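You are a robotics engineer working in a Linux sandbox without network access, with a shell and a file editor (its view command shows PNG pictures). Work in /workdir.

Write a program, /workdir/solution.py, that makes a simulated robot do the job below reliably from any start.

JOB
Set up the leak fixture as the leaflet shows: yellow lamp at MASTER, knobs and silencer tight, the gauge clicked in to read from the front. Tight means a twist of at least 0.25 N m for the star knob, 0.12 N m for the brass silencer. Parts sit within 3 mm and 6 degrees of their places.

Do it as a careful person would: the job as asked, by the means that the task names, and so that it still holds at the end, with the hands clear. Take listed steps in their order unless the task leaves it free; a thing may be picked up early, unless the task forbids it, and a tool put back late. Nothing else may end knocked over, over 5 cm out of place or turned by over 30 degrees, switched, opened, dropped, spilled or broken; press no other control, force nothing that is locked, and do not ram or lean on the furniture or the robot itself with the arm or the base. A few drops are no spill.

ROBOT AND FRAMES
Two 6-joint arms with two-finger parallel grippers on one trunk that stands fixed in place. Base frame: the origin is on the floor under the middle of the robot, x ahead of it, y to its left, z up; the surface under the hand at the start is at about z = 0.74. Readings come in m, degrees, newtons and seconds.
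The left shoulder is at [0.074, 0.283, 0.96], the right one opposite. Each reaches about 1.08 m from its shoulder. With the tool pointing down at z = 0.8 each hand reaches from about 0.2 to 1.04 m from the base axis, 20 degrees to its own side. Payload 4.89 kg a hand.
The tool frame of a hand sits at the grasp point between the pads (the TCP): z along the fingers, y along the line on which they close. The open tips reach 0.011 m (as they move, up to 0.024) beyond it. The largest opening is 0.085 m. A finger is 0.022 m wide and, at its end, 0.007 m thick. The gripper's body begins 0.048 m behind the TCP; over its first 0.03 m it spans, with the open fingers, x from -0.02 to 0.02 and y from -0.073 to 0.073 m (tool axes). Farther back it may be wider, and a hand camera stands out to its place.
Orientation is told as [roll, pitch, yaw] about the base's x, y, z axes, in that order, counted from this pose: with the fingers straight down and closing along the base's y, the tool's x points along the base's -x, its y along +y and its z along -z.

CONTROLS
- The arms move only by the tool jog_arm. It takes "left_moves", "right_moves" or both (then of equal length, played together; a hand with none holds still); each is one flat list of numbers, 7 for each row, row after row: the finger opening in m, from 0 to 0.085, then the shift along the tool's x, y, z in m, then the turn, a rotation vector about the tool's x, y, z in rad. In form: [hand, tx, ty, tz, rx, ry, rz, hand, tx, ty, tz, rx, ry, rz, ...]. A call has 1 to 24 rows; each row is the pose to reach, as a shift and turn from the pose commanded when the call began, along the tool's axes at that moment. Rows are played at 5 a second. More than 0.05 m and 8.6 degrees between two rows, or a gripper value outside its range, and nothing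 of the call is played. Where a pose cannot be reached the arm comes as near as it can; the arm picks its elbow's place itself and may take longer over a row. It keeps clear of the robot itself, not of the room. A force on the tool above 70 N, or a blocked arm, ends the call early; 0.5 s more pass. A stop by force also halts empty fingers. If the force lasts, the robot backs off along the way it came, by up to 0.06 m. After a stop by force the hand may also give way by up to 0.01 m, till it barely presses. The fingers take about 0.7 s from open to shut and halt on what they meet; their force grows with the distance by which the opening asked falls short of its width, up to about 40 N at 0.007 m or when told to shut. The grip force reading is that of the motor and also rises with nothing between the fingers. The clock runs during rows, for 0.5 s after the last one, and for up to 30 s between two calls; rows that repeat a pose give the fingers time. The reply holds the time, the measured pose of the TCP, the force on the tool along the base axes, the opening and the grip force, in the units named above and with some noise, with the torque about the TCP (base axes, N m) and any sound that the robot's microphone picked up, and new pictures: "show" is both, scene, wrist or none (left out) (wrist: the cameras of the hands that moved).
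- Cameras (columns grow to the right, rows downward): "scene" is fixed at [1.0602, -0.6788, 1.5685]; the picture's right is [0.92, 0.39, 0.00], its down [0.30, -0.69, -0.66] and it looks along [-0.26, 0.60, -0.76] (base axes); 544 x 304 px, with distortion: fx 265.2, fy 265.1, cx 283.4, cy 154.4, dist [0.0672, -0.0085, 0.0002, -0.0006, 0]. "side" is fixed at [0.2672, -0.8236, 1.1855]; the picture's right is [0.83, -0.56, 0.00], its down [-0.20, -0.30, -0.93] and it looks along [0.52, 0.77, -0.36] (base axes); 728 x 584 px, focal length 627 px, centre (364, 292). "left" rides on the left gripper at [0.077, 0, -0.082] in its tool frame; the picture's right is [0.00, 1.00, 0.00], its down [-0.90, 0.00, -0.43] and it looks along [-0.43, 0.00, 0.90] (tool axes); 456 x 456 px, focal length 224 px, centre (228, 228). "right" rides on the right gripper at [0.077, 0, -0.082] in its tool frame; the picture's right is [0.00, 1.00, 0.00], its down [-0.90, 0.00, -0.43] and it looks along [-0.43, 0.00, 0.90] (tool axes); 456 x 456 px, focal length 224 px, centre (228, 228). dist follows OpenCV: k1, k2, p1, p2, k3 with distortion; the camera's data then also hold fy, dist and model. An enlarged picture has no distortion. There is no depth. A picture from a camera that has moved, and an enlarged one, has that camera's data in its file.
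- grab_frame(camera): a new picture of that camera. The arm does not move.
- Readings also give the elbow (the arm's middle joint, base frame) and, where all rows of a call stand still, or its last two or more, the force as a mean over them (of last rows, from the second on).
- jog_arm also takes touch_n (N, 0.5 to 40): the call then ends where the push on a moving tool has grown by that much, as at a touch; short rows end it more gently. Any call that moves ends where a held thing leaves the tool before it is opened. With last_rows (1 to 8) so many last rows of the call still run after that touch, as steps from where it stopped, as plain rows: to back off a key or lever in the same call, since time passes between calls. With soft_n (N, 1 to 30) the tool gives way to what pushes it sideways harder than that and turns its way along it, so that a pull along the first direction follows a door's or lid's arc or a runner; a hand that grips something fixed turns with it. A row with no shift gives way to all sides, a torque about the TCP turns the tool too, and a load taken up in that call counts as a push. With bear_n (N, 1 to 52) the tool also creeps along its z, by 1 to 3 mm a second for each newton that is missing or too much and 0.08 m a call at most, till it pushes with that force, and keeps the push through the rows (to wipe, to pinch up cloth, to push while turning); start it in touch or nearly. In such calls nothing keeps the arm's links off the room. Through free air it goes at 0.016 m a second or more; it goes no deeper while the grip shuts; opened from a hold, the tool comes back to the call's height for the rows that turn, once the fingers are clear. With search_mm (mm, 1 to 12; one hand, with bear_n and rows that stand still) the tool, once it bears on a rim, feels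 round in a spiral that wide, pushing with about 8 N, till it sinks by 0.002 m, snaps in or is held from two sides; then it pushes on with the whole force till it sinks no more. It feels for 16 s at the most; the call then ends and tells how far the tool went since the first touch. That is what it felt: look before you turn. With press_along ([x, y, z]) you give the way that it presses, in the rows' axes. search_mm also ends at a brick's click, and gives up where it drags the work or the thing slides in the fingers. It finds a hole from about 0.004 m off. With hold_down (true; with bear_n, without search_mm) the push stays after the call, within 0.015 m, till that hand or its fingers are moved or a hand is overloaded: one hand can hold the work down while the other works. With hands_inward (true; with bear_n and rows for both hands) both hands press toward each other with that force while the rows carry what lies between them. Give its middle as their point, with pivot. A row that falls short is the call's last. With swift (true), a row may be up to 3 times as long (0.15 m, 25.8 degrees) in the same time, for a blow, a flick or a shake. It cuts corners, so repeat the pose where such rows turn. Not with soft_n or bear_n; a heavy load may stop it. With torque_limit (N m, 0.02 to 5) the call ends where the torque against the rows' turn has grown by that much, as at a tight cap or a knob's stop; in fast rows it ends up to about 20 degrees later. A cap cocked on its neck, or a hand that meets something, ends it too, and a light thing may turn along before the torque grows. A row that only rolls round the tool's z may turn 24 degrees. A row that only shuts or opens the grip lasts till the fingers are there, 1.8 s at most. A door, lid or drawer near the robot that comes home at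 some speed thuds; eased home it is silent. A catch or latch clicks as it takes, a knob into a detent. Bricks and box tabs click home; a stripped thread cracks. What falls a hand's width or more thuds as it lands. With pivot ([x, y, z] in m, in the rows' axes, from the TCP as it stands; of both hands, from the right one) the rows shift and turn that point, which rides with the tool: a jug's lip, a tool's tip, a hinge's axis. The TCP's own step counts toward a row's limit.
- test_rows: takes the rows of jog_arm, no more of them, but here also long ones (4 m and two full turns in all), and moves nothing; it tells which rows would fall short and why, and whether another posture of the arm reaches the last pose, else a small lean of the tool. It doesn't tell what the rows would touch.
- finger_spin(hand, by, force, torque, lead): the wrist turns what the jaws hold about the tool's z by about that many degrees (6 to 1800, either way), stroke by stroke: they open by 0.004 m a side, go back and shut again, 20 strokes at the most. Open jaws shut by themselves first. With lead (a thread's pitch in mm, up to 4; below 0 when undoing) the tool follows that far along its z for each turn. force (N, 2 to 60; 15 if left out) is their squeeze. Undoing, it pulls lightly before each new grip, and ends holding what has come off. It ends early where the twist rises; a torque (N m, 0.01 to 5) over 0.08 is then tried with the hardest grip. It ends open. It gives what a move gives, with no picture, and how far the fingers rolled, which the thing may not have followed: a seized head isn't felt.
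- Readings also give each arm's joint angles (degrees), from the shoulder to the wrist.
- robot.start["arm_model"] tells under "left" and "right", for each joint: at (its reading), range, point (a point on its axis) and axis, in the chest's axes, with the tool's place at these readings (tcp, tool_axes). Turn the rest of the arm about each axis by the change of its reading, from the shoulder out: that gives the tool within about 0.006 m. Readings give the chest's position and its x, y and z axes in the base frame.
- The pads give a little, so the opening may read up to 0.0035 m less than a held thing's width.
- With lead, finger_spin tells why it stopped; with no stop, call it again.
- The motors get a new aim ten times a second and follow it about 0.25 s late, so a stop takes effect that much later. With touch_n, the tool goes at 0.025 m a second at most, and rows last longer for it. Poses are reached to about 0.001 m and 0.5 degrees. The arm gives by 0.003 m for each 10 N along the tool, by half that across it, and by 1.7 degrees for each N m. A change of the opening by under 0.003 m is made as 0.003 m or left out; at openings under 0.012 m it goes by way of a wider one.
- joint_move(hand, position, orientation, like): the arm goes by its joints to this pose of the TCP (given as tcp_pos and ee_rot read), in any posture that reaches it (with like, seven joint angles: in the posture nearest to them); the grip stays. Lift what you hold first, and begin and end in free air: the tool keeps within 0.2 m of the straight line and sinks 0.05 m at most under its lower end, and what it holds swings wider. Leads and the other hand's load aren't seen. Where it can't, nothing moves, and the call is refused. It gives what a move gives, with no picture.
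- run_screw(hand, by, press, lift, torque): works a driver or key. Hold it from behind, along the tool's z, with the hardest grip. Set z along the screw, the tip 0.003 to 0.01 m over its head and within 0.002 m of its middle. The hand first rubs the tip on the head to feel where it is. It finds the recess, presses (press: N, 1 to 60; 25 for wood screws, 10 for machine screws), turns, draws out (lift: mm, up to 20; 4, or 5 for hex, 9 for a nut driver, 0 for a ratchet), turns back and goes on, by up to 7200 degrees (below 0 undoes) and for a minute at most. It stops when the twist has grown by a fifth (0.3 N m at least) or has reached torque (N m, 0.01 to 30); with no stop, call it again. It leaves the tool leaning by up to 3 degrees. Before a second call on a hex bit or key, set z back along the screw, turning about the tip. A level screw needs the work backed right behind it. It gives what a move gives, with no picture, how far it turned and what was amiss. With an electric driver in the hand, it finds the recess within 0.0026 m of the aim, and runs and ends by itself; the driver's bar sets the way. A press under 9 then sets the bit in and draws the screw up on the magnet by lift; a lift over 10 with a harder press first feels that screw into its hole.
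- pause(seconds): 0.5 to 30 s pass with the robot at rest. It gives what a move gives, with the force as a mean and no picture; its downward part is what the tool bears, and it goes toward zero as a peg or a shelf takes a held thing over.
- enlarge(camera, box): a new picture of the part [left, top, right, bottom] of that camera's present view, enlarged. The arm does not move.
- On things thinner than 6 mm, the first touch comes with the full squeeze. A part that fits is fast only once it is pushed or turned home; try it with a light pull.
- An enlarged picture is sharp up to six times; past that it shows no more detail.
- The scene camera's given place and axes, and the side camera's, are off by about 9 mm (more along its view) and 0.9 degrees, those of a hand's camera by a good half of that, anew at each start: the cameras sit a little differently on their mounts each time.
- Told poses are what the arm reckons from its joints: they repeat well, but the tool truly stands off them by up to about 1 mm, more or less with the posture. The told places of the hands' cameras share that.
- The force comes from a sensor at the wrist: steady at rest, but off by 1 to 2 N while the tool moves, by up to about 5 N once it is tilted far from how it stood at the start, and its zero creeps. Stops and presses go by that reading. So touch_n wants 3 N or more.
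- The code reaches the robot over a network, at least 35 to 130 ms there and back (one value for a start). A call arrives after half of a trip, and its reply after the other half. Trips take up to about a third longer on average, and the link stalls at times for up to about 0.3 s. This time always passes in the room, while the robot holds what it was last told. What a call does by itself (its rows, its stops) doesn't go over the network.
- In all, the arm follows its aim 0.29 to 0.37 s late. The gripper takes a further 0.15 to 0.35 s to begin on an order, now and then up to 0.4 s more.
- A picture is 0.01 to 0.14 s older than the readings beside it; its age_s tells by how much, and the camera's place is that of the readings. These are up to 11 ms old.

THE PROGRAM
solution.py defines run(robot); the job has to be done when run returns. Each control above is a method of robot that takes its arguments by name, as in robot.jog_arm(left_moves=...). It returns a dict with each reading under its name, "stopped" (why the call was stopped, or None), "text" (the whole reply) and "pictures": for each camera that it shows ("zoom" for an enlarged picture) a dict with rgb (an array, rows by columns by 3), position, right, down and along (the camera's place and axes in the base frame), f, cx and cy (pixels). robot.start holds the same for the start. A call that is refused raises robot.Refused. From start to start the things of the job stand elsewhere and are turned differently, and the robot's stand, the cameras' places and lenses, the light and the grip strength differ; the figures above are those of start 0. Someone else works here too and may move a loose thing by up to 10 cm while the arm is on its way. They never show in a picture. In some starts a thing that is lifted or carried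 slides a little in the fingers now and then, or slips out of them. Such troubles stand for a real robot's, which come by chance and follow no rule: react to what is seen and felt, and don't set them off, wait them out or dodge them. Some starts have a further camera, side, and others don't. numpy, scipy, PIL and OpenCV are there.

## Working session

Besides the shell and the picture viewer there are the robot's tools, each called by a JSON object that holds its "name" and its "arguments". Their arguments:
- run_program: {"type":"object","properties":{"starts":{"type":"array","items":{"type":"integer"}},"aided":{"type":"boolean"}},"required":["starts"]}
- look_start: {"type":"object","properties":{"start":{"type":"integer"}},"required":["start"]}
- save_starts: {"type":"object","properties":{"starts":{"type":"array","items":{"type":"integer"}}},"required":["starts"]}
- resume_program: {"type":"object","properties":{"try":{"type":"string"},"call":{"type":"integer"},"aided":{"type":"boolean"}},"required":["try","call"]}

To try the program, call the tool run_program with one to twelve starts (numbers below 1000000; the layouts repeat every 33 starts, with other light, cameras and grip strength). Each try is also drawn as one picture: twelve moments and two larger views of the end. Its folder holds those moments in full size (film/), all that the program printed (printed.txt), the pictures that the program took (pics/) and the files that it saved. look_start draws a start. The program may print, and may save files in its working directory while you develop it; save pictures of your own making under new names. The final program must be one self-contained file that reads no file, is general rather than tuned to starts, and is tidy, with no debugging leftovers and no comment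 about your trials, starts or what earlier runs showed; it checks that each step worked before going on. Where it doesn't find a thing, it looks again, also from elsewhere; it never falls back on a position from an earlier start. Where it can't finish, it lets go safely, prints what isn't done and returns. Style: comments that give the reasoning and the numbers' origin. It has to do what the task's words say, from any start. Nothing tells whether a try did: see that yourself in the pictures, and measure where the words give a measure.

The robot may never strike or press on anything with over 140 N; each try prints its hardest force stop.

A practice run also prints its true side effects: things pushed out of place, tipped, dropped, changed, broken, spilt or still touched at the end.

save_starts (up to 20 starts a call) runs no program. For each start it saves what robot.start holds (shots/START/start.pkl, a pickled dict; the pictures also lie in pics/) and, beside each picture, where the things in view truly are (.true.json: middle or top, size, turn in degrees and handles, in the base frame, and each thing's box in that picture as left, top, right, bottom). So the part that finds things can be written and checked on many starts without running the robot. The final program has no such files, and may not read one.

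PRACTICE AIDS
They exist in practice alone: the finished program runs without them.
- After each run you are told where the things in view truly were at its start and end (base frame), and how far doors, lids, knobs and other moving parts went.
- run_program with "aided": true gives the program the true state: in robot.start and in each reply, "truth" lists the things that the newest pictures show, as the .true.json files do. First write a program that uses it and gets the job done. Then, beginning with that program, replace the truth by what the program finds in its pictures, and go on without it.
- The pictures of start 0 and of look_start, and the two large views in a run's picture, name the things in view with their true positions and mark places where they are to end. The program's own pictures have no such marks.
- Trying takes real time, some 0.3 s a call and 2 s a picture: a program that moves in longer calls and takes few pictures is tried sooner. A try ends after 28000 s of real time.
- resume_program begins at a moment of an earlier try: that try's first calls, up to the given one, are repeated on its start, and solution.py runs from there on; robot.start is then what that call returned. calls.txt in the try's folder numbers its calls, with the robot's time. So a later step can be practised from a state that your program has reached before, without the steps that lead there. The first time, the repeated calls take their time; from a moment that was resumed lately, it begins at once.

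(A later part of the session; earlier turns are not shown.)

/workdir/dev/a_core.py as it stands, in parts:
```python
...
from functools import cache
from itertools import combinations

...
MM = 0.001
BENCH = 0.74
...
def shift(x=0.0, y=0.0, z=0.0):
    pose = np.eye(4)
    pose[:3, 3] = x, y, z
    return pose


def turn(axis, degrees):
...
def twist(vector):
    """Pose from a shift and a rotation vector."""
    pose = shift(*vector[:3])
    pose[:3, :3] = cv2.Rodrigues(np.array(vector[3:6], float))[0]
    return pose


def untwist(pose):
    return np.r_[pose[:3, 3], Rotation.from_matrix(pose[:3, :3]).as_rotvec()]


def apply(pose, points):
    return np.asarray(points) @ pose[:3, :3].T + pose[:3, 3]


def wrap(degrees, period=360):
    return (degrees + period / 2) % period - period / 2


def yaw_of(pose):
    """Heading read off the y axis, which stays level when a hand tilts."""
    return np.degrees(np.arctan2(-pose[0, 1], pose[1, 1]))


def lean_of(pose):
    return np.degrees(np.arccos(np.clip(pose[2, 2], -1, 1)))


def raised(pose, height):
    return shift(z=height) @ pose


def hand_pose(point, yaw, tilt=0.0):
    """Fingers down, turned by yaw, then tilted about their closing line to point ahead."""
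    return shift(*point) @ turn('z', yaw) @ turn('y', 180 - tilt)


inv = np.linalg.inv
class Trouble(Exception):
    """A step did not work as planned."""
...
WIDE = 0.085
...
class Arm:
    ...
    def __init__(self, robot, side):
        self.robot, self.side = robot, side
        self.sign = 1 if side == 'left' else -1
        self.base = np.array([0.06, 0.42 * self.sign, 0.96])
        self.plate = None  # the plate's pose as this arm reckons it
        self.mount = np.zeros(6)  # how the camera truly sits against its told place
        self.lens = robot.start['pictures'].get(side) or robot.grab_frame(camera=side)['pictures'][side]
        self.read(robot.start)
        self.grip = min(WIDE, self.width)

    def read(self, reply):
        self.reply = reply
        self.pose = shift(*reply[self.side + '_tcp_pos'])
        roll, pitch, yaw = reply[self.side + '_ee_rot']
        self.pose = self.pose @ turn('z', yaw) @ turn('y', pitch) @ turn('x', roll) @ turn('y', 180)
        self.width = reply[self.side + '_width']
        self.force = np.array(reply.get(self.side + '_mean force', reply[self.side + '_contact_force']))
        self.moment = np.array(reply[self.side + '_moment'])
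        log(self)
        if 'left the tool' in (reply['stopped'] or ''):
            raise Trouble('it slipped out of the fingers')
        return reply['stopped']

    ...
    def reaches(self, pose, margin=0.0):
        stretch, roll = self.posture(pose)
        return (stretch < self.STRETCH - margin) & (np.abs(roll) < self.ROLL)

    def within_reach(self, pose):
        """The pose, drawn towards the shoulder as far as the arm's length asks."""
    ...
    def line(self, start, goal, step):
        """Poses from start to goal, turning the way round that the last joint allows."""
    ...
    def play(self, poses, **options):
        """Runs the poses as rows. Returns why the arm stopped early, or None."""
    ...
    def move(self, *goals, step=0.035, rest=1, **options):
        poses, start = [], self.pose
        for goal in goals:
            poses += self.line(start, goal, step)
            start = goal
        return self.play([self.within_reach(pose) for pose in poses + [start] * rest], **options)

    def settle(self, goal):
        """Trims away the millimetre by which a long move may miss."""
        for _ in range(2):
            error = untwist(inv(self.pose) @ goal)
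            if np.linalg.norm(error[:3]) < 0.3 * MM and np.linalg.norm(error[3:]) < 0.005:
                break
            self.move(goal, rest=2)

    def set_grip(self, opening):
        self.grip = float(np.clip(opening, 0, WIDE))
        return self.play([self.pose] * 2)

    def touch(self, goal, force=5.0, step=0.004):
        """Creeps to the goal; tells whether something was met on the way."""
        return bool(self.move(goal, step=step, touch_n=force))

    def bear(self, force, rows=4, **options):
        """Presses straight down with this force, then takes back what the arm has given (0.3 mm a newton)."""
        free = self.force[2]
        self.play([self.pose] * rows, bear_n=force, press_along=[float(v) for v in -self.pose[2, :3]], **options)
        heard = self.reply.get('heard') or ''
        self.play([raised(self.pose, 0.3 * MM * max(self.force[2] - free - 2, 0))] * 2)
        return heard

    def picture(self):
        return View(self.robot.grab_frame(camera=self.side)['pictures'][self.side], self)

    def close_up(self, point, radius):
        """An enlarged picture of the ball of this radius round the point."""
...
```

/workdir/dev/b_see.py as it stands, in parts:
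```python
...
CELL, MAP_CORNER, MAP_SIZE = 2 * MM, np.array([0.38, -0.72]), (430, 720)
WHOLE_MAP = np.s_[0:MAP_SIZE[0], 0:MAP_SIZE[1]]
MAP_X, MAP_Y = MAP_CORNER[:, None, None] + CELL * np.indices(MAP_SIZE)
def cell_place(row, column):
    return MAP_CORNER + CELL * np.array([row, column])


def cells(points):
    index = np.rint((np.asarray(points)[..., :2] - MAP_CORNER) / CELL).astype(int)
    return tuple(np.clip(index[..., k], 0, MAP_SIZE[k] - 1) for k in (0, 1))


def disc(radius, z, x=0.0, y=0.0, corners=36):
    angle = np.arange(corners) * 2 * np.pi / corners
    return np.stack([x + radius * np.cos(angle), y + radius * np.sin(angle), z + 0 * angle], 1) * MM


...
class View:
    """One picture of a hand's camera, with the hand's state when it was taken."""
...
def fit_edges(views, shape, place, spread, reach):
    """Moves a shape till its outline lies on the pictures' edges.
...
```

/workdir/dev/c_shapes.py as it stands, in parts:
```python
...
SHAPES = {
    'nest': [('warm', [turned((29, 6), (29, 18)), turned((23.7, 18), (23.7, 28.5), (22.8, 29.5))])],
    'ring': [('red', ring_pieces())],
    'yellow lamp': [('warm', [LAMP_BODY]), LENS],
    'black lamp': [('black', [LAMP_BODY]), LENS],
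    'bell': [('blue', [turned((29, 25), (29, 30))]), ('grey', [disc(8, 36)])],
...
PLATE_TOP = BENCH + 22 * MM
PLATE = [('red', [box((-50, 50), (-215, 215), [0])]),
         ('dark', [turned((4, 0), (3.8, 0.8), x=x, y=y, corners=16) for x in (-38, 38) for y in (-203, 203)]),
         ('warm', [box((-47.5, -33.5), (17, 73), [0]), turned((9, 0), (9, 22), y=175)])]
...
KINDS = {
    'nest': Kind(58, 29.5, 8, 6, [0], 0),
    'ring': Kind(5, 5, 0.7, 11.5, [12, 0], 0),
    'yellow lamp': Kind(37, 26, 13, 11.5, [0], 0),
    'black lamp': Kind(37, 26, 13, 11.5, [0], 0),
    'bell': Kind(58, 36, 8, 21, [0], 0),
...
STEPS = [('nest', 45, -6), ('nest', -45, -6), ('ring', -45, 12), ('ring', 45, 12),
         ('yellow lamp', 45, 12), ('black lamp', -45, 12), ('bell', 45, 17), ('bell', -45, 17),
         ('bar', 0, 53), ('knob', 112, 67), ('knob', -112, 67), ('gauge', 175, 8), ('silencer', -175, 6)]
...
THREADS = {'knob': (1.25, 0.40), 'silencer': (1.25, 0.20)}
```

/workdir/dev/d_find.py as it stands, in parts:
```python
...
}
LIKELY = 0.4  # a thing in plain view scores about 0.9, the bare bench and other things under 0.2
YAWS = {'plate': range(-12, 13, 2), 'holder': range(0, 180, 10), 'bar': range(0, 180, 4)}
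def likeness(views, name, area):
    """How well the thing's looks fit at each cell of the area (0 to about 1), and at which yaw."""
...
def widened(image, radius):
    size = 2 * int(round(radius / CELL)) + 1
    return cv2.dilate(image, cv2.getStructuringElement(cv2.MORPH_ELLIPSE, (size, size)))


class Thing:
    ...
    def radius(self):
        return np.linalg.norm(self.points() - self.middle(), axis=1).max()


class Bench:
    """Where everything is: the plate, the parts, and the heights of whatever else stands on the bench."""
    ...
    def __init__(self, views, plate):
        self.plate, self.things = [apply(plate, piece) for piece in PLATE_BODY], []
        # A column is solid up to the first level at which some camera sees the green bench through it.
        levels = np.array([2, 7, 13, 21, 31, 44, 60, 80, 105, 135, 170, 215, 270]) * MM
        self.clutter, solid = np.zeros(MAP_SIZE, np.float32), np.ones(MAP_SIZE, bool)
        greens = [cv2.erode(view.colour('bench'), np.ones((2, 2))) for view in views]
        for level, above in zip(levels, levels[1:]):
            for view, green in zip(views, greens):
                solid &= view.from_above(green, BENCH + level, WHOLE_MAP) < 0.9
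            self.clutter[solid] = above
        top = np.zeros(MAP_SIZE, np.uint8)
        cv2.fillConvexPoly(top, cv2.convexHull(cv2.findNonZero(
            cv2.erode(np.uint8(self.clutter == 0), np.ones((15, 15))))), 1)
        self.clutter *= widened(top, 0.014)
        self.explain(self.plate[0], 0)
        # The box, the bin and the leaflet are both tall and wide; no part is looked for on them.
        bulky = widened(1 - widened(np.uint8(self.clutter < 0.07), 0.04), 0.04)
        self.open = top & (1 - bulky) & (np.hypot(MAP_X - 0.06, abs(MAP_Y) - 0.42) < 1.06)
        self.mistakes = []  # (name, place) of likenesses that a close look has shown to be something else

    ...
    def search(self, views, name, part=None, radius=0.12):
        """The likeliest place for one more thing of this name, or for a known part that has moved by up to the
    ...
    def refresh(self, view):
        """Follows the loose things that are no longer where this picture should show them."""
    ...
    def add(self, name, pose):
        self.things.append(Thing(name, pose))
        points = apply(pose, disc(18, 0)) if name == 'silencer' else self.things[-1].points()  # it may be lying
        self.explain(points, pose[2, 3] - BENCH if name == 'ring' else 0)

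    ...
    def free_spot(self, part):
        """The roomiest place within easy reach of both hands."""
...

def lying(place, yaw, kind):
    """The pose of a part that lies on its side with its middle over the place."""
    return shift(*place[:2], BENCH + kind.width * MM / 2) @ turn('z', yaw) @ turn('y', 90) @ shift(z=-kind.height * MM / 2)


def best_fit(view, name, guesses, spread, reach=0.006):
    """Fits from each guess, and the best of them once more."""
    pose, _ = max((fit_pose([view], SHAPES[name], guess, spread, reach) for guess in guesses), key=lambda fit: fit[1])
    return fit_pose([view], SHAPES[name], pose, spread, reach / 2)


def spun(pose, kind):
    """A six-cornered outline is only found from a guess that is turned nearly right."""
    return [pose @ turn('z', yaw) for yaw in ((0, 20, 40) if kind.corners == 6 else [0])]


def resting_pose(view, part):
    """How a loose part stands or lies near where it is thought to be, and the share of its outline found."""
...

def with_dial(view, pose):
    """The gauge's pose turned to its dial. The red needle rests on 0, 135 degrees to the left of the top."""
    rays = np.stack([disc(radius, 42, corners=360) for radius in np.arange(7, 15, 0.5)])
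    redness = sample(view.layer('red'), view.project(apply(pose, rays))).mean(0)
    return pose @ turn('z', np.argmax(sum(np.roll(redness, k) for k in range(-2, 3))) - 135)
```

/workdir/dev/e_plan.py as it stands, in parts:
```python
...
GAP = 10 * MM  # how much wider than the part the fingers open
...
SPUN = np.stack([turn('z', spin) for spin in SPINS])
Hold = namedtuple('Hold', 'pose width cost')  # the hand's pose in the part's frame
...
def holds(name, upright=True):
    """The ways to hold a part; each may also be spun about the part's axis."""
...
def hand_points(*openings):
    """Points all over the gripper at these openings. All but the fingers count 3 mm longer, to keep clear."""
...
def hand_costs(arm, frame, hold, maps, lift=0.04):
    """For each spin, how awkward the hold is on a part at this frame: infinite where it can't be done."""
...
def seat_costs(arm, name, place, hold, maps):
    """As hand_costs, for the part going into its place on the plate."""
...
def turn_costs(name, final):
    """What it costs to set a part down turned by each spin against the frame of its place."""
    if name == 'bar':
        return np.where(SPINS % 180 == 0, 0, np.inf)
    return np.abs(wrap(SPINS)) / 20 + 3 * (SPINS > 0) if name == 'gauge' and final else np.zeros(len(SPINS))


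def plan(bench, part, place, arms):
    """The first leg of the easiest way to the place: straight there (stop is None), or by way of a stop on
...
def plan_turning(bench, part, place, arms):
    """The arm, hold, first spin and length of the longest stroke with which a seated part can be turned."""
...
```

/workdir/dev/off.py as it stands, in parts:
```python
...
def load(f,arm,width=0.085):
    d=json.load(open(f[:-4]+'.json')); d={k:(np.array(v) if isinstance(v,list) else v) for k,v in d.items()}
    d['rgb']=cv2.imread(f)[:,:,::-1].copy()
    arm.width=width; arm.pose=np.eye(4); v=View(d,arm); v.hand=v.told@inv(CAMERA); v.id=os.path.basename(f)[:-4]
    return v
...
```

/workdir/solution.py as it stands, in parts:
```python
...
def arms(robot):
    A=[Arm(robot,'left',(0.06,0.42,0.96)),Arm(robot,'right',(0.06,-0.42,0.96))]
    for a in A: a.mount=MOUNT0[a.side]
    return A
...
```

```bash
cd /workdir/dev; python3 - <<'E'
s=open('d_find.py').read()
s=s.replace("LIKELY = 0.4  # a thing in plain view scores about 0.9, the bare bench and other things under 0.2","LIKELY = 0.6  # a thing in plain view scores about 1, the bare bench 0")
s=s.replace("self.open = top & (1 - bulky) & (np.hypot(MAP_X - 0.06, abs(MAP_Y) - 0.42) < 1.06)","self.open = (1 - widened(1 - top, 0.03)) & (1 - bulky) & (np.hypot(MAP_X - 0.06, abs(MAP_Y) - 0.42) < 1.06)")
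open('d_find.py','w').write(s)
E
cat > f_job.py <<'E'


# ---------------------------------------------------------------- the job

Load = namedtuple('Load', 'arm part grip width')  # grip: the hand's pose in the part's frame

# Where a hand looks over its half of the bench (x, y to its own side), 0.3 m above it.
OVERLOOKS = [(0.64, 0.12), (0.82, 0.14), (0.90, 0.42)]
# Where it looks at the plate to learn how its camera sits (x, y, z in mm on the plate, yaw, tilt). Errors
# of the mount turn with the hand while the plate stays, so views from all round tell the two apart.
SIGHTINGS = [(-10, 190, 170, -95, 0), (0, 140, 110, -20, 15), (-10, 60, 130, 85, 0), (0, 40, 100, -10, 20)]


class Job:
    def __init__(self, robot):
        self.arms = [Arm(robot, 'left'), Arm(robot, 'right')]
        self.bench = self.load = None

    # ---- getting to know the bench

    def survey(self):
        views = []
        for arm in self.arms:
            views.append(View(arm.lens, arm))
            arm.grip = WIDE
            arm.move(arm.home, rest=2)
            views.append(arm.picture())
        for arm in self.arms:
            for x, y in OVERLOOKS:
                arm.move(hand_pose((x, y * arm.sign, 1.03), 0), rest=2, step=0.045)
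                views.append(arm.picture())
            self.calibrate(arm, views)
            arm.move(raised(arm.pose, 0.05), arm.home, step=0.045)
        for view in views:
            view.layers.clear()  # they were made before the mounts were known
        self.bench = Bench(views, self.arms[0].plate)
        # The easiest come first, since each thing found is ruled out for those that follow.
        for name in ('bar', 'bell', 'bell', 'ring', 'ring', 'knob', 'knob', 'yellow lamp', 'holder',
                     'black lamp', 'nest', 'nest', 'gauge', 'silencer'):
            pose, score = self.bench.search(views, name)
            note('found', name, pose[:3, 3], score)
            if score > LIKELY:
                self.bench.add(name, pose)

    def calibrate(self, arm, views):
        """Finds the plate and the camera's true mount together, and adds the pictures taken to the views."""
        for lift in (0, 0.04):
            scores, yaws = likeness(views, 'plate', WHOLE_MAP)
            best = np.unravel_index(scores.argmax(), MAP_SIZE)
            guess = shift(*cell_place(*best), PLATE_TOP) @ turn('z', yaws[best])
            for x, y, z, yaw, tilt in SIGHTINGS if scores[best] > 0.2 else []:
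                sighting = hand_pose(np.array([x, y * arm.sign, z]) * MM, yaw * arm.sign, tilt)
                arm.move(raised(guess @ sighting, lift), rest=2, step=0.045)
                views.append(arm.picture())

            def place(x):
                arm.mount = x[3:]
                return guess @ twist([x[0], x[1], 0, 0, 0, x[2]])

            # The mounts are told to be off by about 5 mm and half a degree.
            x, share = fit_edges([view for view in views if view.arm is arm], PLATE, place,
                                 [0.01, 0.01, 0.02] + [0.005] * 3 + [0.01] * 3, 0.02)
            arm.plate = place(x)
            note('plate', arm.side, arm.plate[:3, 3], yaw_of(arm.plate), x[3:] * 1000, scores[best], share)
            if share > 0.45:
                return
            arm.move(hand_pose((0.8, 0.05 * arm.sign, 1.08), 0), rest=2)
            views.append(arm.picture())
        raise Trouble('the plate was not found')

    # ---- getting about

    def travel(self, arm, goal, rest=1):
        """Goes up, across and down, 15 mm clear of everything with the hand and what it carries."""
        for other in self.arms:
            if other is not arm and np.linalg.norm(other.pose[:3, 3] - other.home[:3, 3]) > 0.02:
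                self.travel(other, other.home)
        points, part = hand_points(round(max(arm.grip, arm.width), 3), round(arm.width, 3)), None
        if self.load and self.load.arm is arm:
            part = self.load.part
            underside = disc(KINDS[part.name].width / 2, 0)
            points = np.r_[points, apply(inv(self.load.grip), np.r_[Thing(part.name, np.eye(4)).points(), underside])]
        heights = self.bench.heights(part)[-1]
        level = max(arm.pose[2, 3], goal[2, 3])
        for _ in range(30):
            first, last = (raised(pose, level - pose[2, 3]) for pose in (arm.pose, goal))
            swept = np.concatenate([apply(arm.within_reach(pose), points) for pose in [first] + arm.line(first, last, 0.015)])
            lack = (heights[cells(swept)] + 0.015 - swept[:, 2]).max()
            if lack < 0:
                break
            level += min(lack + MM, 0.02)
        stopped = arm.move(first, first, last, last, goal, rest=rest)  # a repeated pose keeps a corner sharp
        if stopped:
            raise Trouble(stopped)

    def look(self, arm, point, yaw, distance=0.115):
        """Brings the open hand to where its camera sees the point from close by."""
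        heading = np.degrees(np.arctan2(point[1] - arm.base[1], point[0] - arm.base[0]))
        heights = self.bench.heights()[-1]
        for back, tilt, towards in product((0, 0.04, 0.1, 0.2), (0, 10, 20, 30, 40), (yaw, heading)):
            pose = hand_pose(point, towards, tilt) @ shift(z=-distance - back)
            points = apply(pose, hand_points(WIDE))
            if arm.reaches(pose) and (points[:, 2] > heights[cells(points)] + 0.01).all():
                break
        arm.grip = WIDE
        self.travel(arm, pose, rest=2)

    def nearer_arm(self, point):
        return self.arms[0 if point[1] > 0 else 1]

    # ---- finding a part

    def inspect(self, arm, part, yaw, distance=0.115):
        """Measures a loose part from close by, following it if it has been moved. Tells whether it was found."""
        for _ in range(3):
            expected = part.middle()
            self.look(arm, expected, yaw, distance)
            self.bench.refresh(arm.picture())
            if np.linalg.norm(part.middle() - expected) < 0.03:
                break
        pose, share = resting_pose(arm.close_up(part.middle(), part.radius() + 0.018), part)
        note('inspect', part.name, part.pose[:3, 3], pose[:3, 3], yaw_of(pose), lean_of(pose), share)
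        if share > SURE:
            part.pose = pose
        return share > SURE

    def hunt(self, name, last_seen):
        """Looks for a part round its last place, and then all over the bench."""
        spots = [(x, y) for y in (0.15, 0.45, -0.15, -0.45) for x in (0.88, 0.6)]
        for point in ([] if last_seen is None else [last_seen]) + [np.array([x, y, BENCH]) for x, y in spots]:
            arm = self.nearer_arm(point)
            self.look(arm, point, 0, 0.24)
            view = arm.picture()
            self.bench.refresh(view)
            pose, score = self.bench.search([view], name)
            note('hunt', name, point, pose[:3, 3], score)
            if score > LIKELY / 2:
                self.bench.add(name, pose)
                part = self.bench.things[-1]
                if self.inspect(self.nearer_arm(pose[:3, 3]), part, 0):
                    return part
                self.bench.things.remove(part)
                self.bench.mistakes.append((name, pose[:3, 3]))
        self.bench.mistakes.clear()
        raise Trouble('it was not found')

    def find(self, name, place):
        """A loose part of this name, freshly measured; of two, the one on the side of its place."""
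        parts = [thing for thing in self.bench.things if thing.name == name and thing.loose]
        if not parts:
            return self.hunt(name, None)
        part = max(parts, key=lambda part: part.pose[1, 3] * place[1, 3])
        leg = plan(self.bench, part, place, self.arms)
        arm, yaw = (leg.arm, yaw_of(part.pose @ leg.grip)) if leg.cost < np.inf else (self.nearer_arm(part.middle()), 0)
        if self.inspect(arm, part, yaw):
            return part
        self.bench.things.remove(part)
        return self.hunt(name, part.middle())

    # ---- handling a part

    def take(self, part, leg):
        arm, kind = leg.arm, KINDS[part.name]
        hover = max(part.points()[:, 2].max() - part.pose[2, 3] + 0.01, 0.03)
        arm.grip = leg.width + GAP
        self.travel(arm, raised(part.pose @ leg.grip, hover), rest=2)
        # A last look, since someone may have moved it while the hand was on its way.
        view = arm.close_up(part.middle(), part.radius() + 0.01)
        pose, share = slid_on_bench(view, part)
        note('hover', part.name, (pose[:3, 3] - part.pose[:3, 3]) * 1000, yaw_of(pose) - yaw_of(part.pose), share)
        if share < SURE:
            raise Trouble('it is not where it was seen')
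        part.pose = pose
        grasp = part.pose @ leg.grip
        arm.settle(raised(grasp, hover))
        if arm.touch(grasp) and arm.pose[2, 3] > grasp[2, 3] + 2 * MM:
            raise Trouble('the fingers met something on the way down')
        arm.set_grip(0)
        if not arm.holds(leg.width):
            raise Trouble('the fingers did not close on it')
        self.load = Load(arm, part, leg.grip, leg.width)
        arm.move(raised(arm.pose, kind.entry * MM + 0.012), step=0.015)
        if not arm.holds(leg.width):
            raise Trouble('it slipped out of the fingers')

    def has_slid(self):
        """Measures how the part sits in the fingers. Flat pads only let it move in their own plane."""
        arm, part, grip, width = self.load
        if not arm.holds(width):
            raise Trouble('it slipped out of the fingers')
        part.pose = arm.pose @ inv(grip)
        view = arm.close_up(part.middle(), part.radius() + 0.012)

        def place(x):
            return arm.pose @ twist([x[0], 0, x[1], 0, x[2], 0]) @ inv(grip)

        x, share = fit_edges([view], SHAPES[part.name], place, [0.003, 0.003, 0.08], 0.006)
        note('in hand', part.name, x[:2] * 1000, np.degrees(x[2]), share)
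        # Less than 2 mm or 3 degrees is within what the picture can tell.
        if share < SURE or np.hypot(*x[:2]) < 2 * MM and abs(x[2]) < np.radians(3):
            return False
        self.load = Load(arm, part, inv(place(x)) @ arm.pose, width)
        return True

    def carry(self, frame, costs, height):
        """Brings the held part to this height over the frame, turned the easiest way. Returns the hand's pose
        that would set it down there."""
        arm, part = self.load[:2]
        for _ in range(3):
            options = costs(Hold(self.load.grip, self.load.width, 0), self.bench.heights(part))
            if options.min() == np.inf:
                raise Trouble('it can not be set down as it is held')
            goal = frame @ SPUN[options.argmin()] @ self.load.grip
            self.travel(arm, raised(goal, height + 0.012), rest=2)
            if not self.has_slid():
                break
        arm.settle(raised(goal, height + 0.004))
        return goal

    def let_go(self):
        arm, part, grip, width = self.load
        part.pose, self.load = arm.pose @ inv(grip), None
        arm.set_grip(width + GAP)
        arm.move(raised(arm.pose, 0.045), step=0.02)

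    def set_down(self, stop):
        """Leaves the held part on the bench."""
        arm, part = self.load[:2]
        goal = self.carry(stop, lambda hold, maps: hand_costs(arm, stop, hold, maps) + turn_costs(part.name, False), 0.004)
        arm.touch(raised(goal, -6 * MM), 3.5, 0.0015)
        self.let_go()

    def seat(self, place):
        """Puts the held part in its place on the plate."""
        arm, part = self.load[:2]
        name, entry = part.name, KINDS[part.name].entry * MM
        goal = self.carry(arm.plate @ place, lambda hold, maps: seat_costs(arm, name, place, hold, maps) + turn_costs(name, True), entry)
        # The ring is let go once it is round the collar; a thread has yet to be turned in.
        depth = raised(goal, entry) if name == 'ring' or name in THREADS else goal

        def is_down():
            note('above its depth', (arm.pose[2, 3] - depth[2, 3]) * 1000)
            return arm.pose[2, 3] < depth[2, 3] + 2.5 * MM

        arm.touch(raised(depth, -5 * MM), 4, 0.002)
        if not is_down() and name != 'ring':
            arm.bear(8)
            if not is_down():
                arm.bear(10, search_mm=4)
        if not is_down():
            raise Trouble('it does not go into its place')
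        if name in THREADS:
            self.start_thread()
        if name == 'gauge':
            self.click_in()
        self.let_go()
        part.pose, part.loose = arm.plate @ place, False

    def is_fast(self):
        """Tries the held part with a light pull."""
        arm = self.load.arm
        start = arm.pose
        fast = arm.touch(raised(start, 6 * MM), 5, 0.001)
        note('pull', fast, (arm.pose[2, 3] - start[2, 3]) * 1000)
        if fast:
            arm.move(start, rest=2)
        return fast

    def start_thread(self):
        arm, part, grip, _ = self.load
        pose = arm.pose @ inv(grip)
        arm.play([raised(pose, -0.01 * MM * degrees) @ turn('z', -degrees) @ grip for degrees in range(6, 61, 6)],
                 torque_limit=THREADS[part.name][1])
        if not self.is_fast():
            raise Trouble('the thread did not take')

    def click_in(self):
        """The coupler snaps at 20 to 24 N; at 28 N the gauge begins to slide in the fingers."""
        arm = self.load.arm
        for force in (24, 28):
            if 'snap' in arm.bear(force, rows=6):
                return
        if not self.is_fast():
            raise Trouble('it did not click in')

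    def tighten(self, part, place):
        """Turns a started thread home, stroke by stroke, and then on to the twist aimed at."""
        pitch, aim = THREADS[part.name]
        arm, hold, first, span = plan_turning(self.bench, part, place, self.arms)
        seat, to_go = arm.plate @ place, KINDS[part.name].entry / pitch * 360 - 60
        note('turning', arm.side, 180 - lean_of(hold.pose), first, span)

        def stroke(degrees):
            return raised(seat, max(to_go - degrees, 0) / 360 * pitch * MM) @ turn('z', first - degrees) @ hold.pose

        def turned_by():
            return wrap(first - yaw_of(inv(seat) @ arm.pose @ inv(hold.pose)) - span / 2) + span / 2

        def torque():
            return (arm.moment + np.cross(arm.pose[:3, 3] - seat[:3, 3], arm.force))[2]

        arm.grip = hold.width + GAP
        self.travel(arm, raised(stroke(0), 0.03))
        arm.settle(raised(stroke(0), 0.03))
        if arm.touch(stroke(0)):
            raise Trouble('the fingers met something on the way down')
        while to_go > -1800:
            # A light grip slips before the thread can come to harm.
            arm.set_grip(hold.width - 5 * MM)
            if not arm.holds(hold.width):
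                raise Trouble('the fingers did not close on it')
            swift = to_go - span > 300
            steps = np.linspace(0, span, int(span / (20 if swift else 8)) + 2)[1:]
            stopped = arm.play([stroke(degrees) for degrees in steps], torque_limit=0.6 * aim + 0.05, swift=swift)
            note('stroke', to_go, turned_by(), torque(), stopped)
            arm.set_grip(hold.width + GAP)
            if stopped and turned_by() < span - 6:
                zero = torque()
                arm.set_grip(0)
                for step in range(int((span - turned_by()) / 3)):
                    arm.play([seat @ turn('z', -3) @ inv(seat) @ arm.pose] * 3)
                    note('creep', turned_by(), torque() - zero)
                    if torque() - zero > aim:
                        arm.set_grip(hold.width + GAP)
                        arm.move(raised(arm.pose, 0.045), step=0.02)
                        return
                    if step > 3 and torque() - zero < 0.2 * aim:
                        break
                arm.set_grip(hold.width + GAP)
            done = turned_by()
            to_go -= done
            arm.play([stroke(degrees) for degrees in np.linspace(done, 0, int(abs(done) / 20) + 2)[1:]] + [stroke(0)], swift=True)
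        raise Trouble('it does not get tight')

    def check(self, arm, part):
        """Looks whether the part has stayed in its place."""
        self.look(arm, part.middle(), yaw_of(arm.pose), 0.09)
        view = arm.close_up(part.middle(), part.radius() + 0.012)
        kind = KINDS[part.name]
        pose, share = best_fit(view, part.name, spun(part.pose, kind), (2, 2, 2, 3, 3, 10 * bool(kind.corners)), 0.005)
        off = untwist(inv(part.pose) @ pose)
        note('check', part.name, off[:3] * 1000, np.degrees(off[3:]), share,
             yaw_of(inv(part.pose) @ with_dial(view, pose)) if part.name == 'gauge' else '')

    # ---- the steps

    def make_safe(self):
        """After a trouble: lifts the hands clear, and lays down what is still held."""
        if self.load:
            arm, part, grip, width = self.load
            arm.move(raised(arm.pose, 0.03), step=0.01, touch_n=8)
            part.pose = arm.pose @ inv(grip)
            if arm.holds(width):
                self.set_down(self.bench.free_spot(part) @ turn('z', 90))
            else:
                part.pose, self.load = shift(*part.middle()[:2], BENCH), None
        for arm in self.arms:
            if arm.pose[2, 3] < 0.95:
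                arm.set_grip(max(arm.grip, arm.width + GAP))
                arm.move(raised(arm.pose, 0.045), step=0.02)

    def fit(self, name, place):
        part = None
        for _ in range(6):
            try:
                while part is None or part.loose:
                    part = self.find(name, place)
                    leg = plan(self.bench, part, place, self.arms)
                    if leg.cost == np.inf:
                        raise Trouble('there is no room to grip it')
                    note('leg', leg.cost, leg.arm.side, yaw_of(part.pose @ leg.grip), 180 - lean_of(part.pose @ leg.grip), leg.stop is not None)
                    self.take(part, leg)
                    if leg.stop is None:
                        self.seat(place)
                    else:
                        self.set_down(leg.stop)
                if name in THREADS:
                    self.tighten(part, place)
                self.check(min(self.arms, key=lambda arm: arm.pose[2, 3]), part)
                return
            except Trouble as trouble:
                print(f'{name}: {trouble}')
                self.make_safe()
        raise Trouble(f'the {name} could not be fitted')


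def run(robot):
    job, to_do = Job(robot), list(STEPS)
    try:
        job.survey()
        while to_do:
            name, y, z = to_do[0]
            note('=====', name, y)
            job.fit(name, shift(0, y * MM, z * MM) @ turn('z', 90 if name == 'bar' else 0))
            to_do.pop(0)
        for arm in job.arms:
            job.travel(arm, arm.home)
        print('The fixture is set up.')
    except (Trouble, robot.Refused) as trouble:
        print(f'Stopped: {trouble}. Not done:', ', '.join(name for name, _, _ in to_do))
E
cat > z_dev.py <<'E'


CLOCK = [0]
def log(arm):
    r = arm.reply
    CLOCK[0] = r['t']
    if r.get('stopped') or r.get('heard'):
        print(f"   [{r['t']}] {arm.side} p={np.round(arm.pose[:3,3]*1000,1)} w={arm.width*1000:.1f} gf={r[arm.side+'_grip_force']} F={arm.force} M={arm.moment} stop={(r['stopped'] or '')[:150]} heard={r.get('heard')}")
def note(*a):
    def f(x):
        if isinstance(x, np.ndarray): return np.array2string(x, precision=4 if abs(x).max() < 1.3 and len(x) == 3 and abs(x[2]) > .7 else 2, suppress_small=True)
        if isinstance(x, (float, np.floating)): return f'{x:.2f}'
        return str(x)[:60]
    print(f'[{CLOCK[0]}]', *map(f, a))
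E
python3 - <<'E'
s=open('/workdir/dev/a_core.py').read()
s=s.replace("from itertools import combinations","from itertools import combinations, product")
s=s.replace("        self.plate = None  #","        self.home = hand_pose((0.6, 0.45 * self.sign, 1.04), 0)\n        self.plate = None  #")
s=s.replace("""        if 'left the tool' in (reply['stopped'] or ''):
            raise Trouble('it slipped out of the fingers')
""","")
s=s.replace("""    def touch(self, goal""","""    def holds(self, width):
        \"\"\"Whether the shut fingers have a thing this wide between them; the pads give by up to 3.5 mm.\"\"\"
        note('holds', self.width * 1000, width * 1000, self.reply[self.side + '_grip_force'])
        return max(width - 4.5 * MM, MM) < self.width < width + 2.5 * MM

    def touch(self, goal""")
open('/workdir/dev/a_core.py','w').write(s)
s=open('/workdir/dev/d_find.py').read()
s=s.replace('''def with_dial(''','''def slid_on_bench(view, part):
    """The part's pose measured anew, if it has only been shifted and turned a little about the upright."""
    middle = shift(*part.middle())

    def place(x):
        return middle @ twist([x[0], x[1], 0, 0, 0, x[2]]) @ inv(middle) @ part.pose

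    turns = KINDS[part.name].corners or lean_of(part.pose) > 30
    x, share = fit_edges([view], SHAPES[part.name], place, [0.002, 0.002, 0.03 if turns else 1e-6], 0.004)
    return place(x), share


def with_dial(''')
s=s.replace("def lying(","SURE = 0.45  # a true fit finds more of its outline than this\n\n\ndef lying(")
open('/workdir/dev/d_find.py','w').write(s)
E
cat > mk <<'E'
#!/bin/bash
cd /workdir/dev; cat a_core.py b_see.py c_shapes.py d_find.py e_plan.py f_job.py z_dev.py $1 > ../solution.py; python3 -m pyflakes ../solution.py 2>/dev/null || python3 -m py_compile ../solution.py; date
E
./mk
```

```text
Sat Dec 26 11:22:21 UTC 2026
```

{"name": "run_program", "arguments": {"starts": [1,3]}}

```text
start 1: the program ran to its end; ended at 236 s after 137 calls; force stops 0; side effects: none; picture: runs/014_start1/film.png
truly, at the start (base frame, m): nylon nest middle [0.713, 0.324, 0.755], turned 47.0 degrees; seal ring middle [0.62, -0.376, 0.754], turned -69.0 degrees; master marker lamp middle [0.77, -0.121, 0.753], turned -179.0 degrees; test bell middle [0.771, 0.061, 0.758], turned 67.0 degrees; nylon nest middle [0.668, 0.004, 0.755], turned -176.0 degrees; seal ring middle [0.652, -0.46, 0.754], turned -69.0 degrees; marker lamp middle [0.781, -0.028, 0.753], turned -102.0 degrees; test bell middle [0.683, -0.084, 0.758], turned 77.0 degrees; clamp bar middle [0.662, -0.244, 0.747], turned 156.0 degrees; star knob middle [0.831, -0.453, 0.752], turned -101.0 degrees; star knob middle [0.93, -0.37, 0.752], turned -96.0 degrees; pressure gauge middle [0.865, 0.237, 0.767], turned -22.0 degrees; brass silencer middle [0.863, 0.173, 0.773], turned -92.0 degrees; seal rest middle [0.636, -0.418, 0.746], turned -69.0 degrees; fittings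 holder middle [0.864, 0.209, 0.75], turned -92.0 degrees
truly, at the end (base frame, m): nylon nest middle [0.89, -0.055, 0.77], turned -20.0 degrees; seal ring middle [0.62, -0.376, 0.754], turned -69.0 degrees; master marker lamp middle [0.77, -0.121, 0.753], turned -179.0 degrees; test bell middle [0.771, 0.061, 0.758], turned 67.0 degrees; nylon nest middle [0.89, -0.145, 0.77], turned -170.0 degrees; seal ring middle [0.655, -0.454, 0.754], turned -69.0 degrees; marker lamp middle [0.781, -0.028, 0.753], turned -102.0 degrees; test bell middle [0.683, -0.084, 0.758], turned 77.0 degrees; clamp bar middle [0.662, -0.244, 0.747], turned 156.0 degrees; star knob middle [0.831, -0.453, 0.752], turned -101.0 degrees; star knob middle [0.93, -0.37, 0.752], turned -96.0 degrees; pressure gauge middle [0.865, 0.237, 0.767], turned -22.0 degrees; brass silencer middle [0.863, 0.173, 0.773], turned -92.0 degrees; seal rest middle [0.636, -0.418, 0.746], turned -69.0 degrees
opped in row 4 (left hand): it sank and bears again, or is held from two sides; the commanded pose is now the measured one heard=None
[108.4] above its depth 0.53
[114.0] check nest [ 0.51 -0.65 -2.3 ] [ 1.06  0.19 -0.  ] 0.77 
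[114.0] ===== nest -45
[127.5] inspect nest [0.664 0.002 0.74 ] [0.6675 0.0042 0.74  ] -0.00 0.00 0.86
[127.5] leg 6.24 right 36.00 0.00 False
[130.8] hover nest [ 0.48 -0.21  0.  ] -0.00 0.71
[138.8] holds 57.30 58.00 37.10
[140.2] holds 57.30 58.00 37.70
[143.7] holds 57.30 58.00 37.50
[143.7] in hand nest [-0.36  0.74] 2.63 0.62
   [148.2] right p=[ 889.6 -145.1  786.9] w=57.3 gf=37.3 F=[ 0.5 -0.1 -0.6] M=[-0.04  0.01  0.03] stop=stopped in row 6 (right hand): the force on the tool changed by as much as was asked; the commanded pose now lies on the row's line, as far along as t heard=None
[148.2] above its depth 3.70
[150.9] above its depth -0.30
[150.9] above its depth -0.30
[156.7] check nest [ 0.53  0.88 -1.62] [ 2.11 -1.74 -0.  ] 0.92 
[156.7] ===== ring -45
[161.3] inspect ring [ 0.652 -0.46   0.752] [ 0.652 -0.46   0.752] -0.00 0.00 0.59
[161.3] leg 6.09 right -30.00 0.00 False
[165.1] hover ring [0.09 0.12 0.  ] -0.00 0.43
ring: it is not where it was seen
[170.4] inspect ring [ 0.652 -0.46   0.752] [ 0.652  -0.4597  0.752 ] -0.00 0.00 0.53
[170.4] leg 6.09 right -30.00 0.00 False
[174.1] hover ring [ 0.14 -0.23  0.  ] -0.00 0.45
[181.1] holds 7.60 5.00 37.80
ring: the fingers did not close on it
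[186.7] inspect ring [ 0.6521 -0.4599  0.752 ] [ 0.6525 -0.458   0.752 ] -0.00 0.00 0.53
[186.7] leg 6.09 right -30.00 0.00 False
[190.7] hover ring [0.31 0.15 0.  ] -0.00 0.45
[197.7] holds 7.60 5.00 37.20
ring: the fingers did not close on it
[203.1] inspect ring [ 0.6528 -0.4578  0.752 ] [ 0.6531 -0.4557  0.752 ] -0.00 0.00 0.53
[203.1] leg 6.09 right -30.00 0.00 False
[207.1] hover ring [ 0.16 -0.25  0.  ] 0.00 0.43
ring: it is not where it was seen
[212.5] inspect ring [ 0.6531 -0.4557  0.752 ] [ 0.6533 -0.4558  0.752 ] -0.00 0.00 0.54
[212.5] leg 6.09 right -30.00 0.00 False
[216.3] hover ring [ 0.36 -0.    0.  ] 0.00 0.43
ring: it is not where it was seen
[221.9] inspect ring [ 0.6533 -0.4558  0.752 ] [ 0.6533 -0.4558  0.752 ] -0.00 0.00 0.58
[221.9] leg 6.09 right -30.00 0.00 False
[225.9] hover ring [0.39 0.23 0.  ] 0.00 0.55
[232.8] holds 7.60 5.00 37.30
ring: the fingers did not close on it
Stopped: the ring could not be fitted. Not done: ring, ring, yellow lamp, black lamp, bell, bell, bar, knob, knob, gauge, silencer

start 3: the program ran to its end; ended at 569 s after 313 calls; force stops 0; side effects: none; picture: runs/014_start3/film.png
truly, at the start (base frame, m): nylon nest middle [0.638, 0.197, 0.755], turned 124.0 degrees; seal ring middle [0.684, -0.191, 0.754], turned -122.0 degrees; master marker lamp middle [0.794, -0.075, 0.753], turned 7.0 degrees; test bell middle [0.655, 0.335, 0.758], turned -129.0 degrees; nylon nest middle [0.81, 0.187, 0.755], turned -49.0 degrees; seal ring middle [0.636, -0.267, 0.754], turned -122.0 degrees; marker lamp middle [0.813, 0.063, 0.753], turned -55.0 degrees; test bell middle [0.794, 0.306, 0.758], turned 115.0 degrees; clamp bar middle [0.623, 0.011, 0.747], turned 159.0 degrees; star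 knob middle [0.795, -0.392, 0.752], turned -76.0 degrees; star knob middle [0.928, -0.38, 0.752], turned -104.0 degrees; pressure gauge middle [0.991, 0.43, 0.761], turned -48.0 degrees; brass silencer middle [0.95, 0.275, 0.773], turned -118.0 degrees; seal rest middle [0.66, -0.229, 0.746], turned -122.0 degrees
truly, at the end (base frame, m): nylon nest middle [0.94, 0.045, 0.77], turned 70.0 degrees; seal ring middle [0.939, -0.046, 0.776], turned -81.0 degrees; master marker lamp middle [0.939, 0.045, 0.787], turned 37.0 degrees; test bell middle [0.94, 0.045, 0.797], turned -177.0 degrees; nylon nest middle [0.94, -0.045, 0.77], turned -21.0 degrees; seal ring middle [0.94, 0.045, 0.776], turned -158.0 degrees; marker lamp middle [0.939, -0.046, 0.787], turned -31.0 degrees; test bell middle [0.94, -0.045, 0.797], turned 97.0 degrees; clamp bar middle [0.646, 0.047, 0.747], turned 90.0 degrees; star knob middle [0.795, -0.392, 0.752], turned -76.0 degrees; star knob middle [0.928, -0.38, 0.752], turned -104.0 degrees; pressure gauge middle [0.991, 0.43, 0.761], turned -48.0 degrees; brass silencer middle [0.95, 0.275, 0.773], turned -118.0 degrees; seal rest middle [0.66, -0.23, 0.746], turned -123.0 degrees; fittings holder middle [0.967, 0.306, 0.75], turned -118.0 degrees
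ong as t heard=None
[413.7] above its depth 0.77
[413.7] above its depth 0.77
[418.9] check bell [ 0.5765 -0.0379 -1.119 ] [-0.04 -0.26 -0.  ] 0.96 
[418.9] ===== bar 0
[432.6] inspect bar [0.624 0.012 0.74 ] [0.6236 0.0111 0.74  ] 158.66 0.00 0.73
[432.6] leg 14.06 right -21.34 45.00 False
[437.8] hover bar [ 0.19 -0.39  0.  ] 0.40 0.48
[444.4] holds 28.10 28.00 43.50
[445.9] holds 28.10 28.00 43.40
[450.3] holds 28.10 28.00 43.50
[450.3] in hand bar [ 2.2  12.64] -0.81 0.53
[452.5] holds 28.10 28.00 43.80
[452.5] in hand bar [-1.45 -2.09] 0.62 0.49
[454.7] holds 28.10 28.00 43.50
[454.7] in hand bar [ 1.05 -5.64] -0.41 0.78
   [459.9] right p=[940.1 -21.  861.2] w=28.1 gf=44.0 F=[0.3 1.2 2. ] M=[-0.39  0.01  0.  ] stop=stopped in row 9 (right hand): the force on the tool changed by as much as was asked; the commanded pose now lies on the row's line, as far along as t heard=None
[459.9] above its depth 13.52
[462.4] above its depth 13.52
[480.4] above its depth 13.32
bar: it does not go into its place
[482.4] holds 28.10 28.00 44.00
[486.5] holds 28.10 28.00 43.90
[486.5] in hand bar [ 2.79 -3.6 ] -1.59 0.39
   [491.8] right p=[645.4  33.5 765.7] w=28.1 gf=43.7 F=[-0.2  1.6 -0.1] M=[-0.46  0.01  0.03] stop=stopped in row 10 (right hand): the force on the tool changed by as much as was asked; the commanded pose now lies on the row's line, as far along as  heard=None
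[509.9] inspect bar [0.6454 0.0506 0.7377] [0.645  0.0483 0.74  ] 89.97 0.00 0.73
[509.9] leg 14.12 left -90.03 45.00 False
[516.9] hover bar [ 0.55 -0.3   0.  ] -0.29 0.39
bar: it is not where it was seen
[523.8] inspect bar [0.645  0.0483 0.74  ] [0.645  0.0486 0.74  ] 89.94 0.00 0.47
[523.8] leg 14.12 left -90.06 45.00 False
[529.0] hover bar [ 0.14 -0.34  0.  ] -0.23 0.39
bar: it is not where it was seen
[536.1] inspect bar [0.645  0.0486 0.74  ] [0.6451 0.0487 0.74  ] 89.97 0.00 0.46
[536.1] leg 14.12 left -90.03 45.00 False
[541.2] hover bar [-0.08 -0.38  0.  ] -0.21 0.39
bar: it is not where it was seen
[548.1] inspect bar [0.6451 0.0487 0.74  ] [0.645  0.0485 0.74  ] 89.91 0.00 0.48
[548.1] leg 14.12 left -90.09 45.00 False
[553.5] hover bar [ 0.19 -0.4   0.  ] -0.31 0.37
bar: it is not where it was seen
[560.3] inspect bar [0.645  0.0485 0.74  ] [0.6449 0.0486 0.74  ] 89.92 0.00 0.47
[560.3] leg 14.12 left -90.08 45.00 False
[565.5] hover bar [ 0.47 -0.18  0.  ] -0.25 0.41
bar: it is not where it was seen
Stopped: the bar could not be fitted. Not done: bar, knob, knob, gauge, silencer
```

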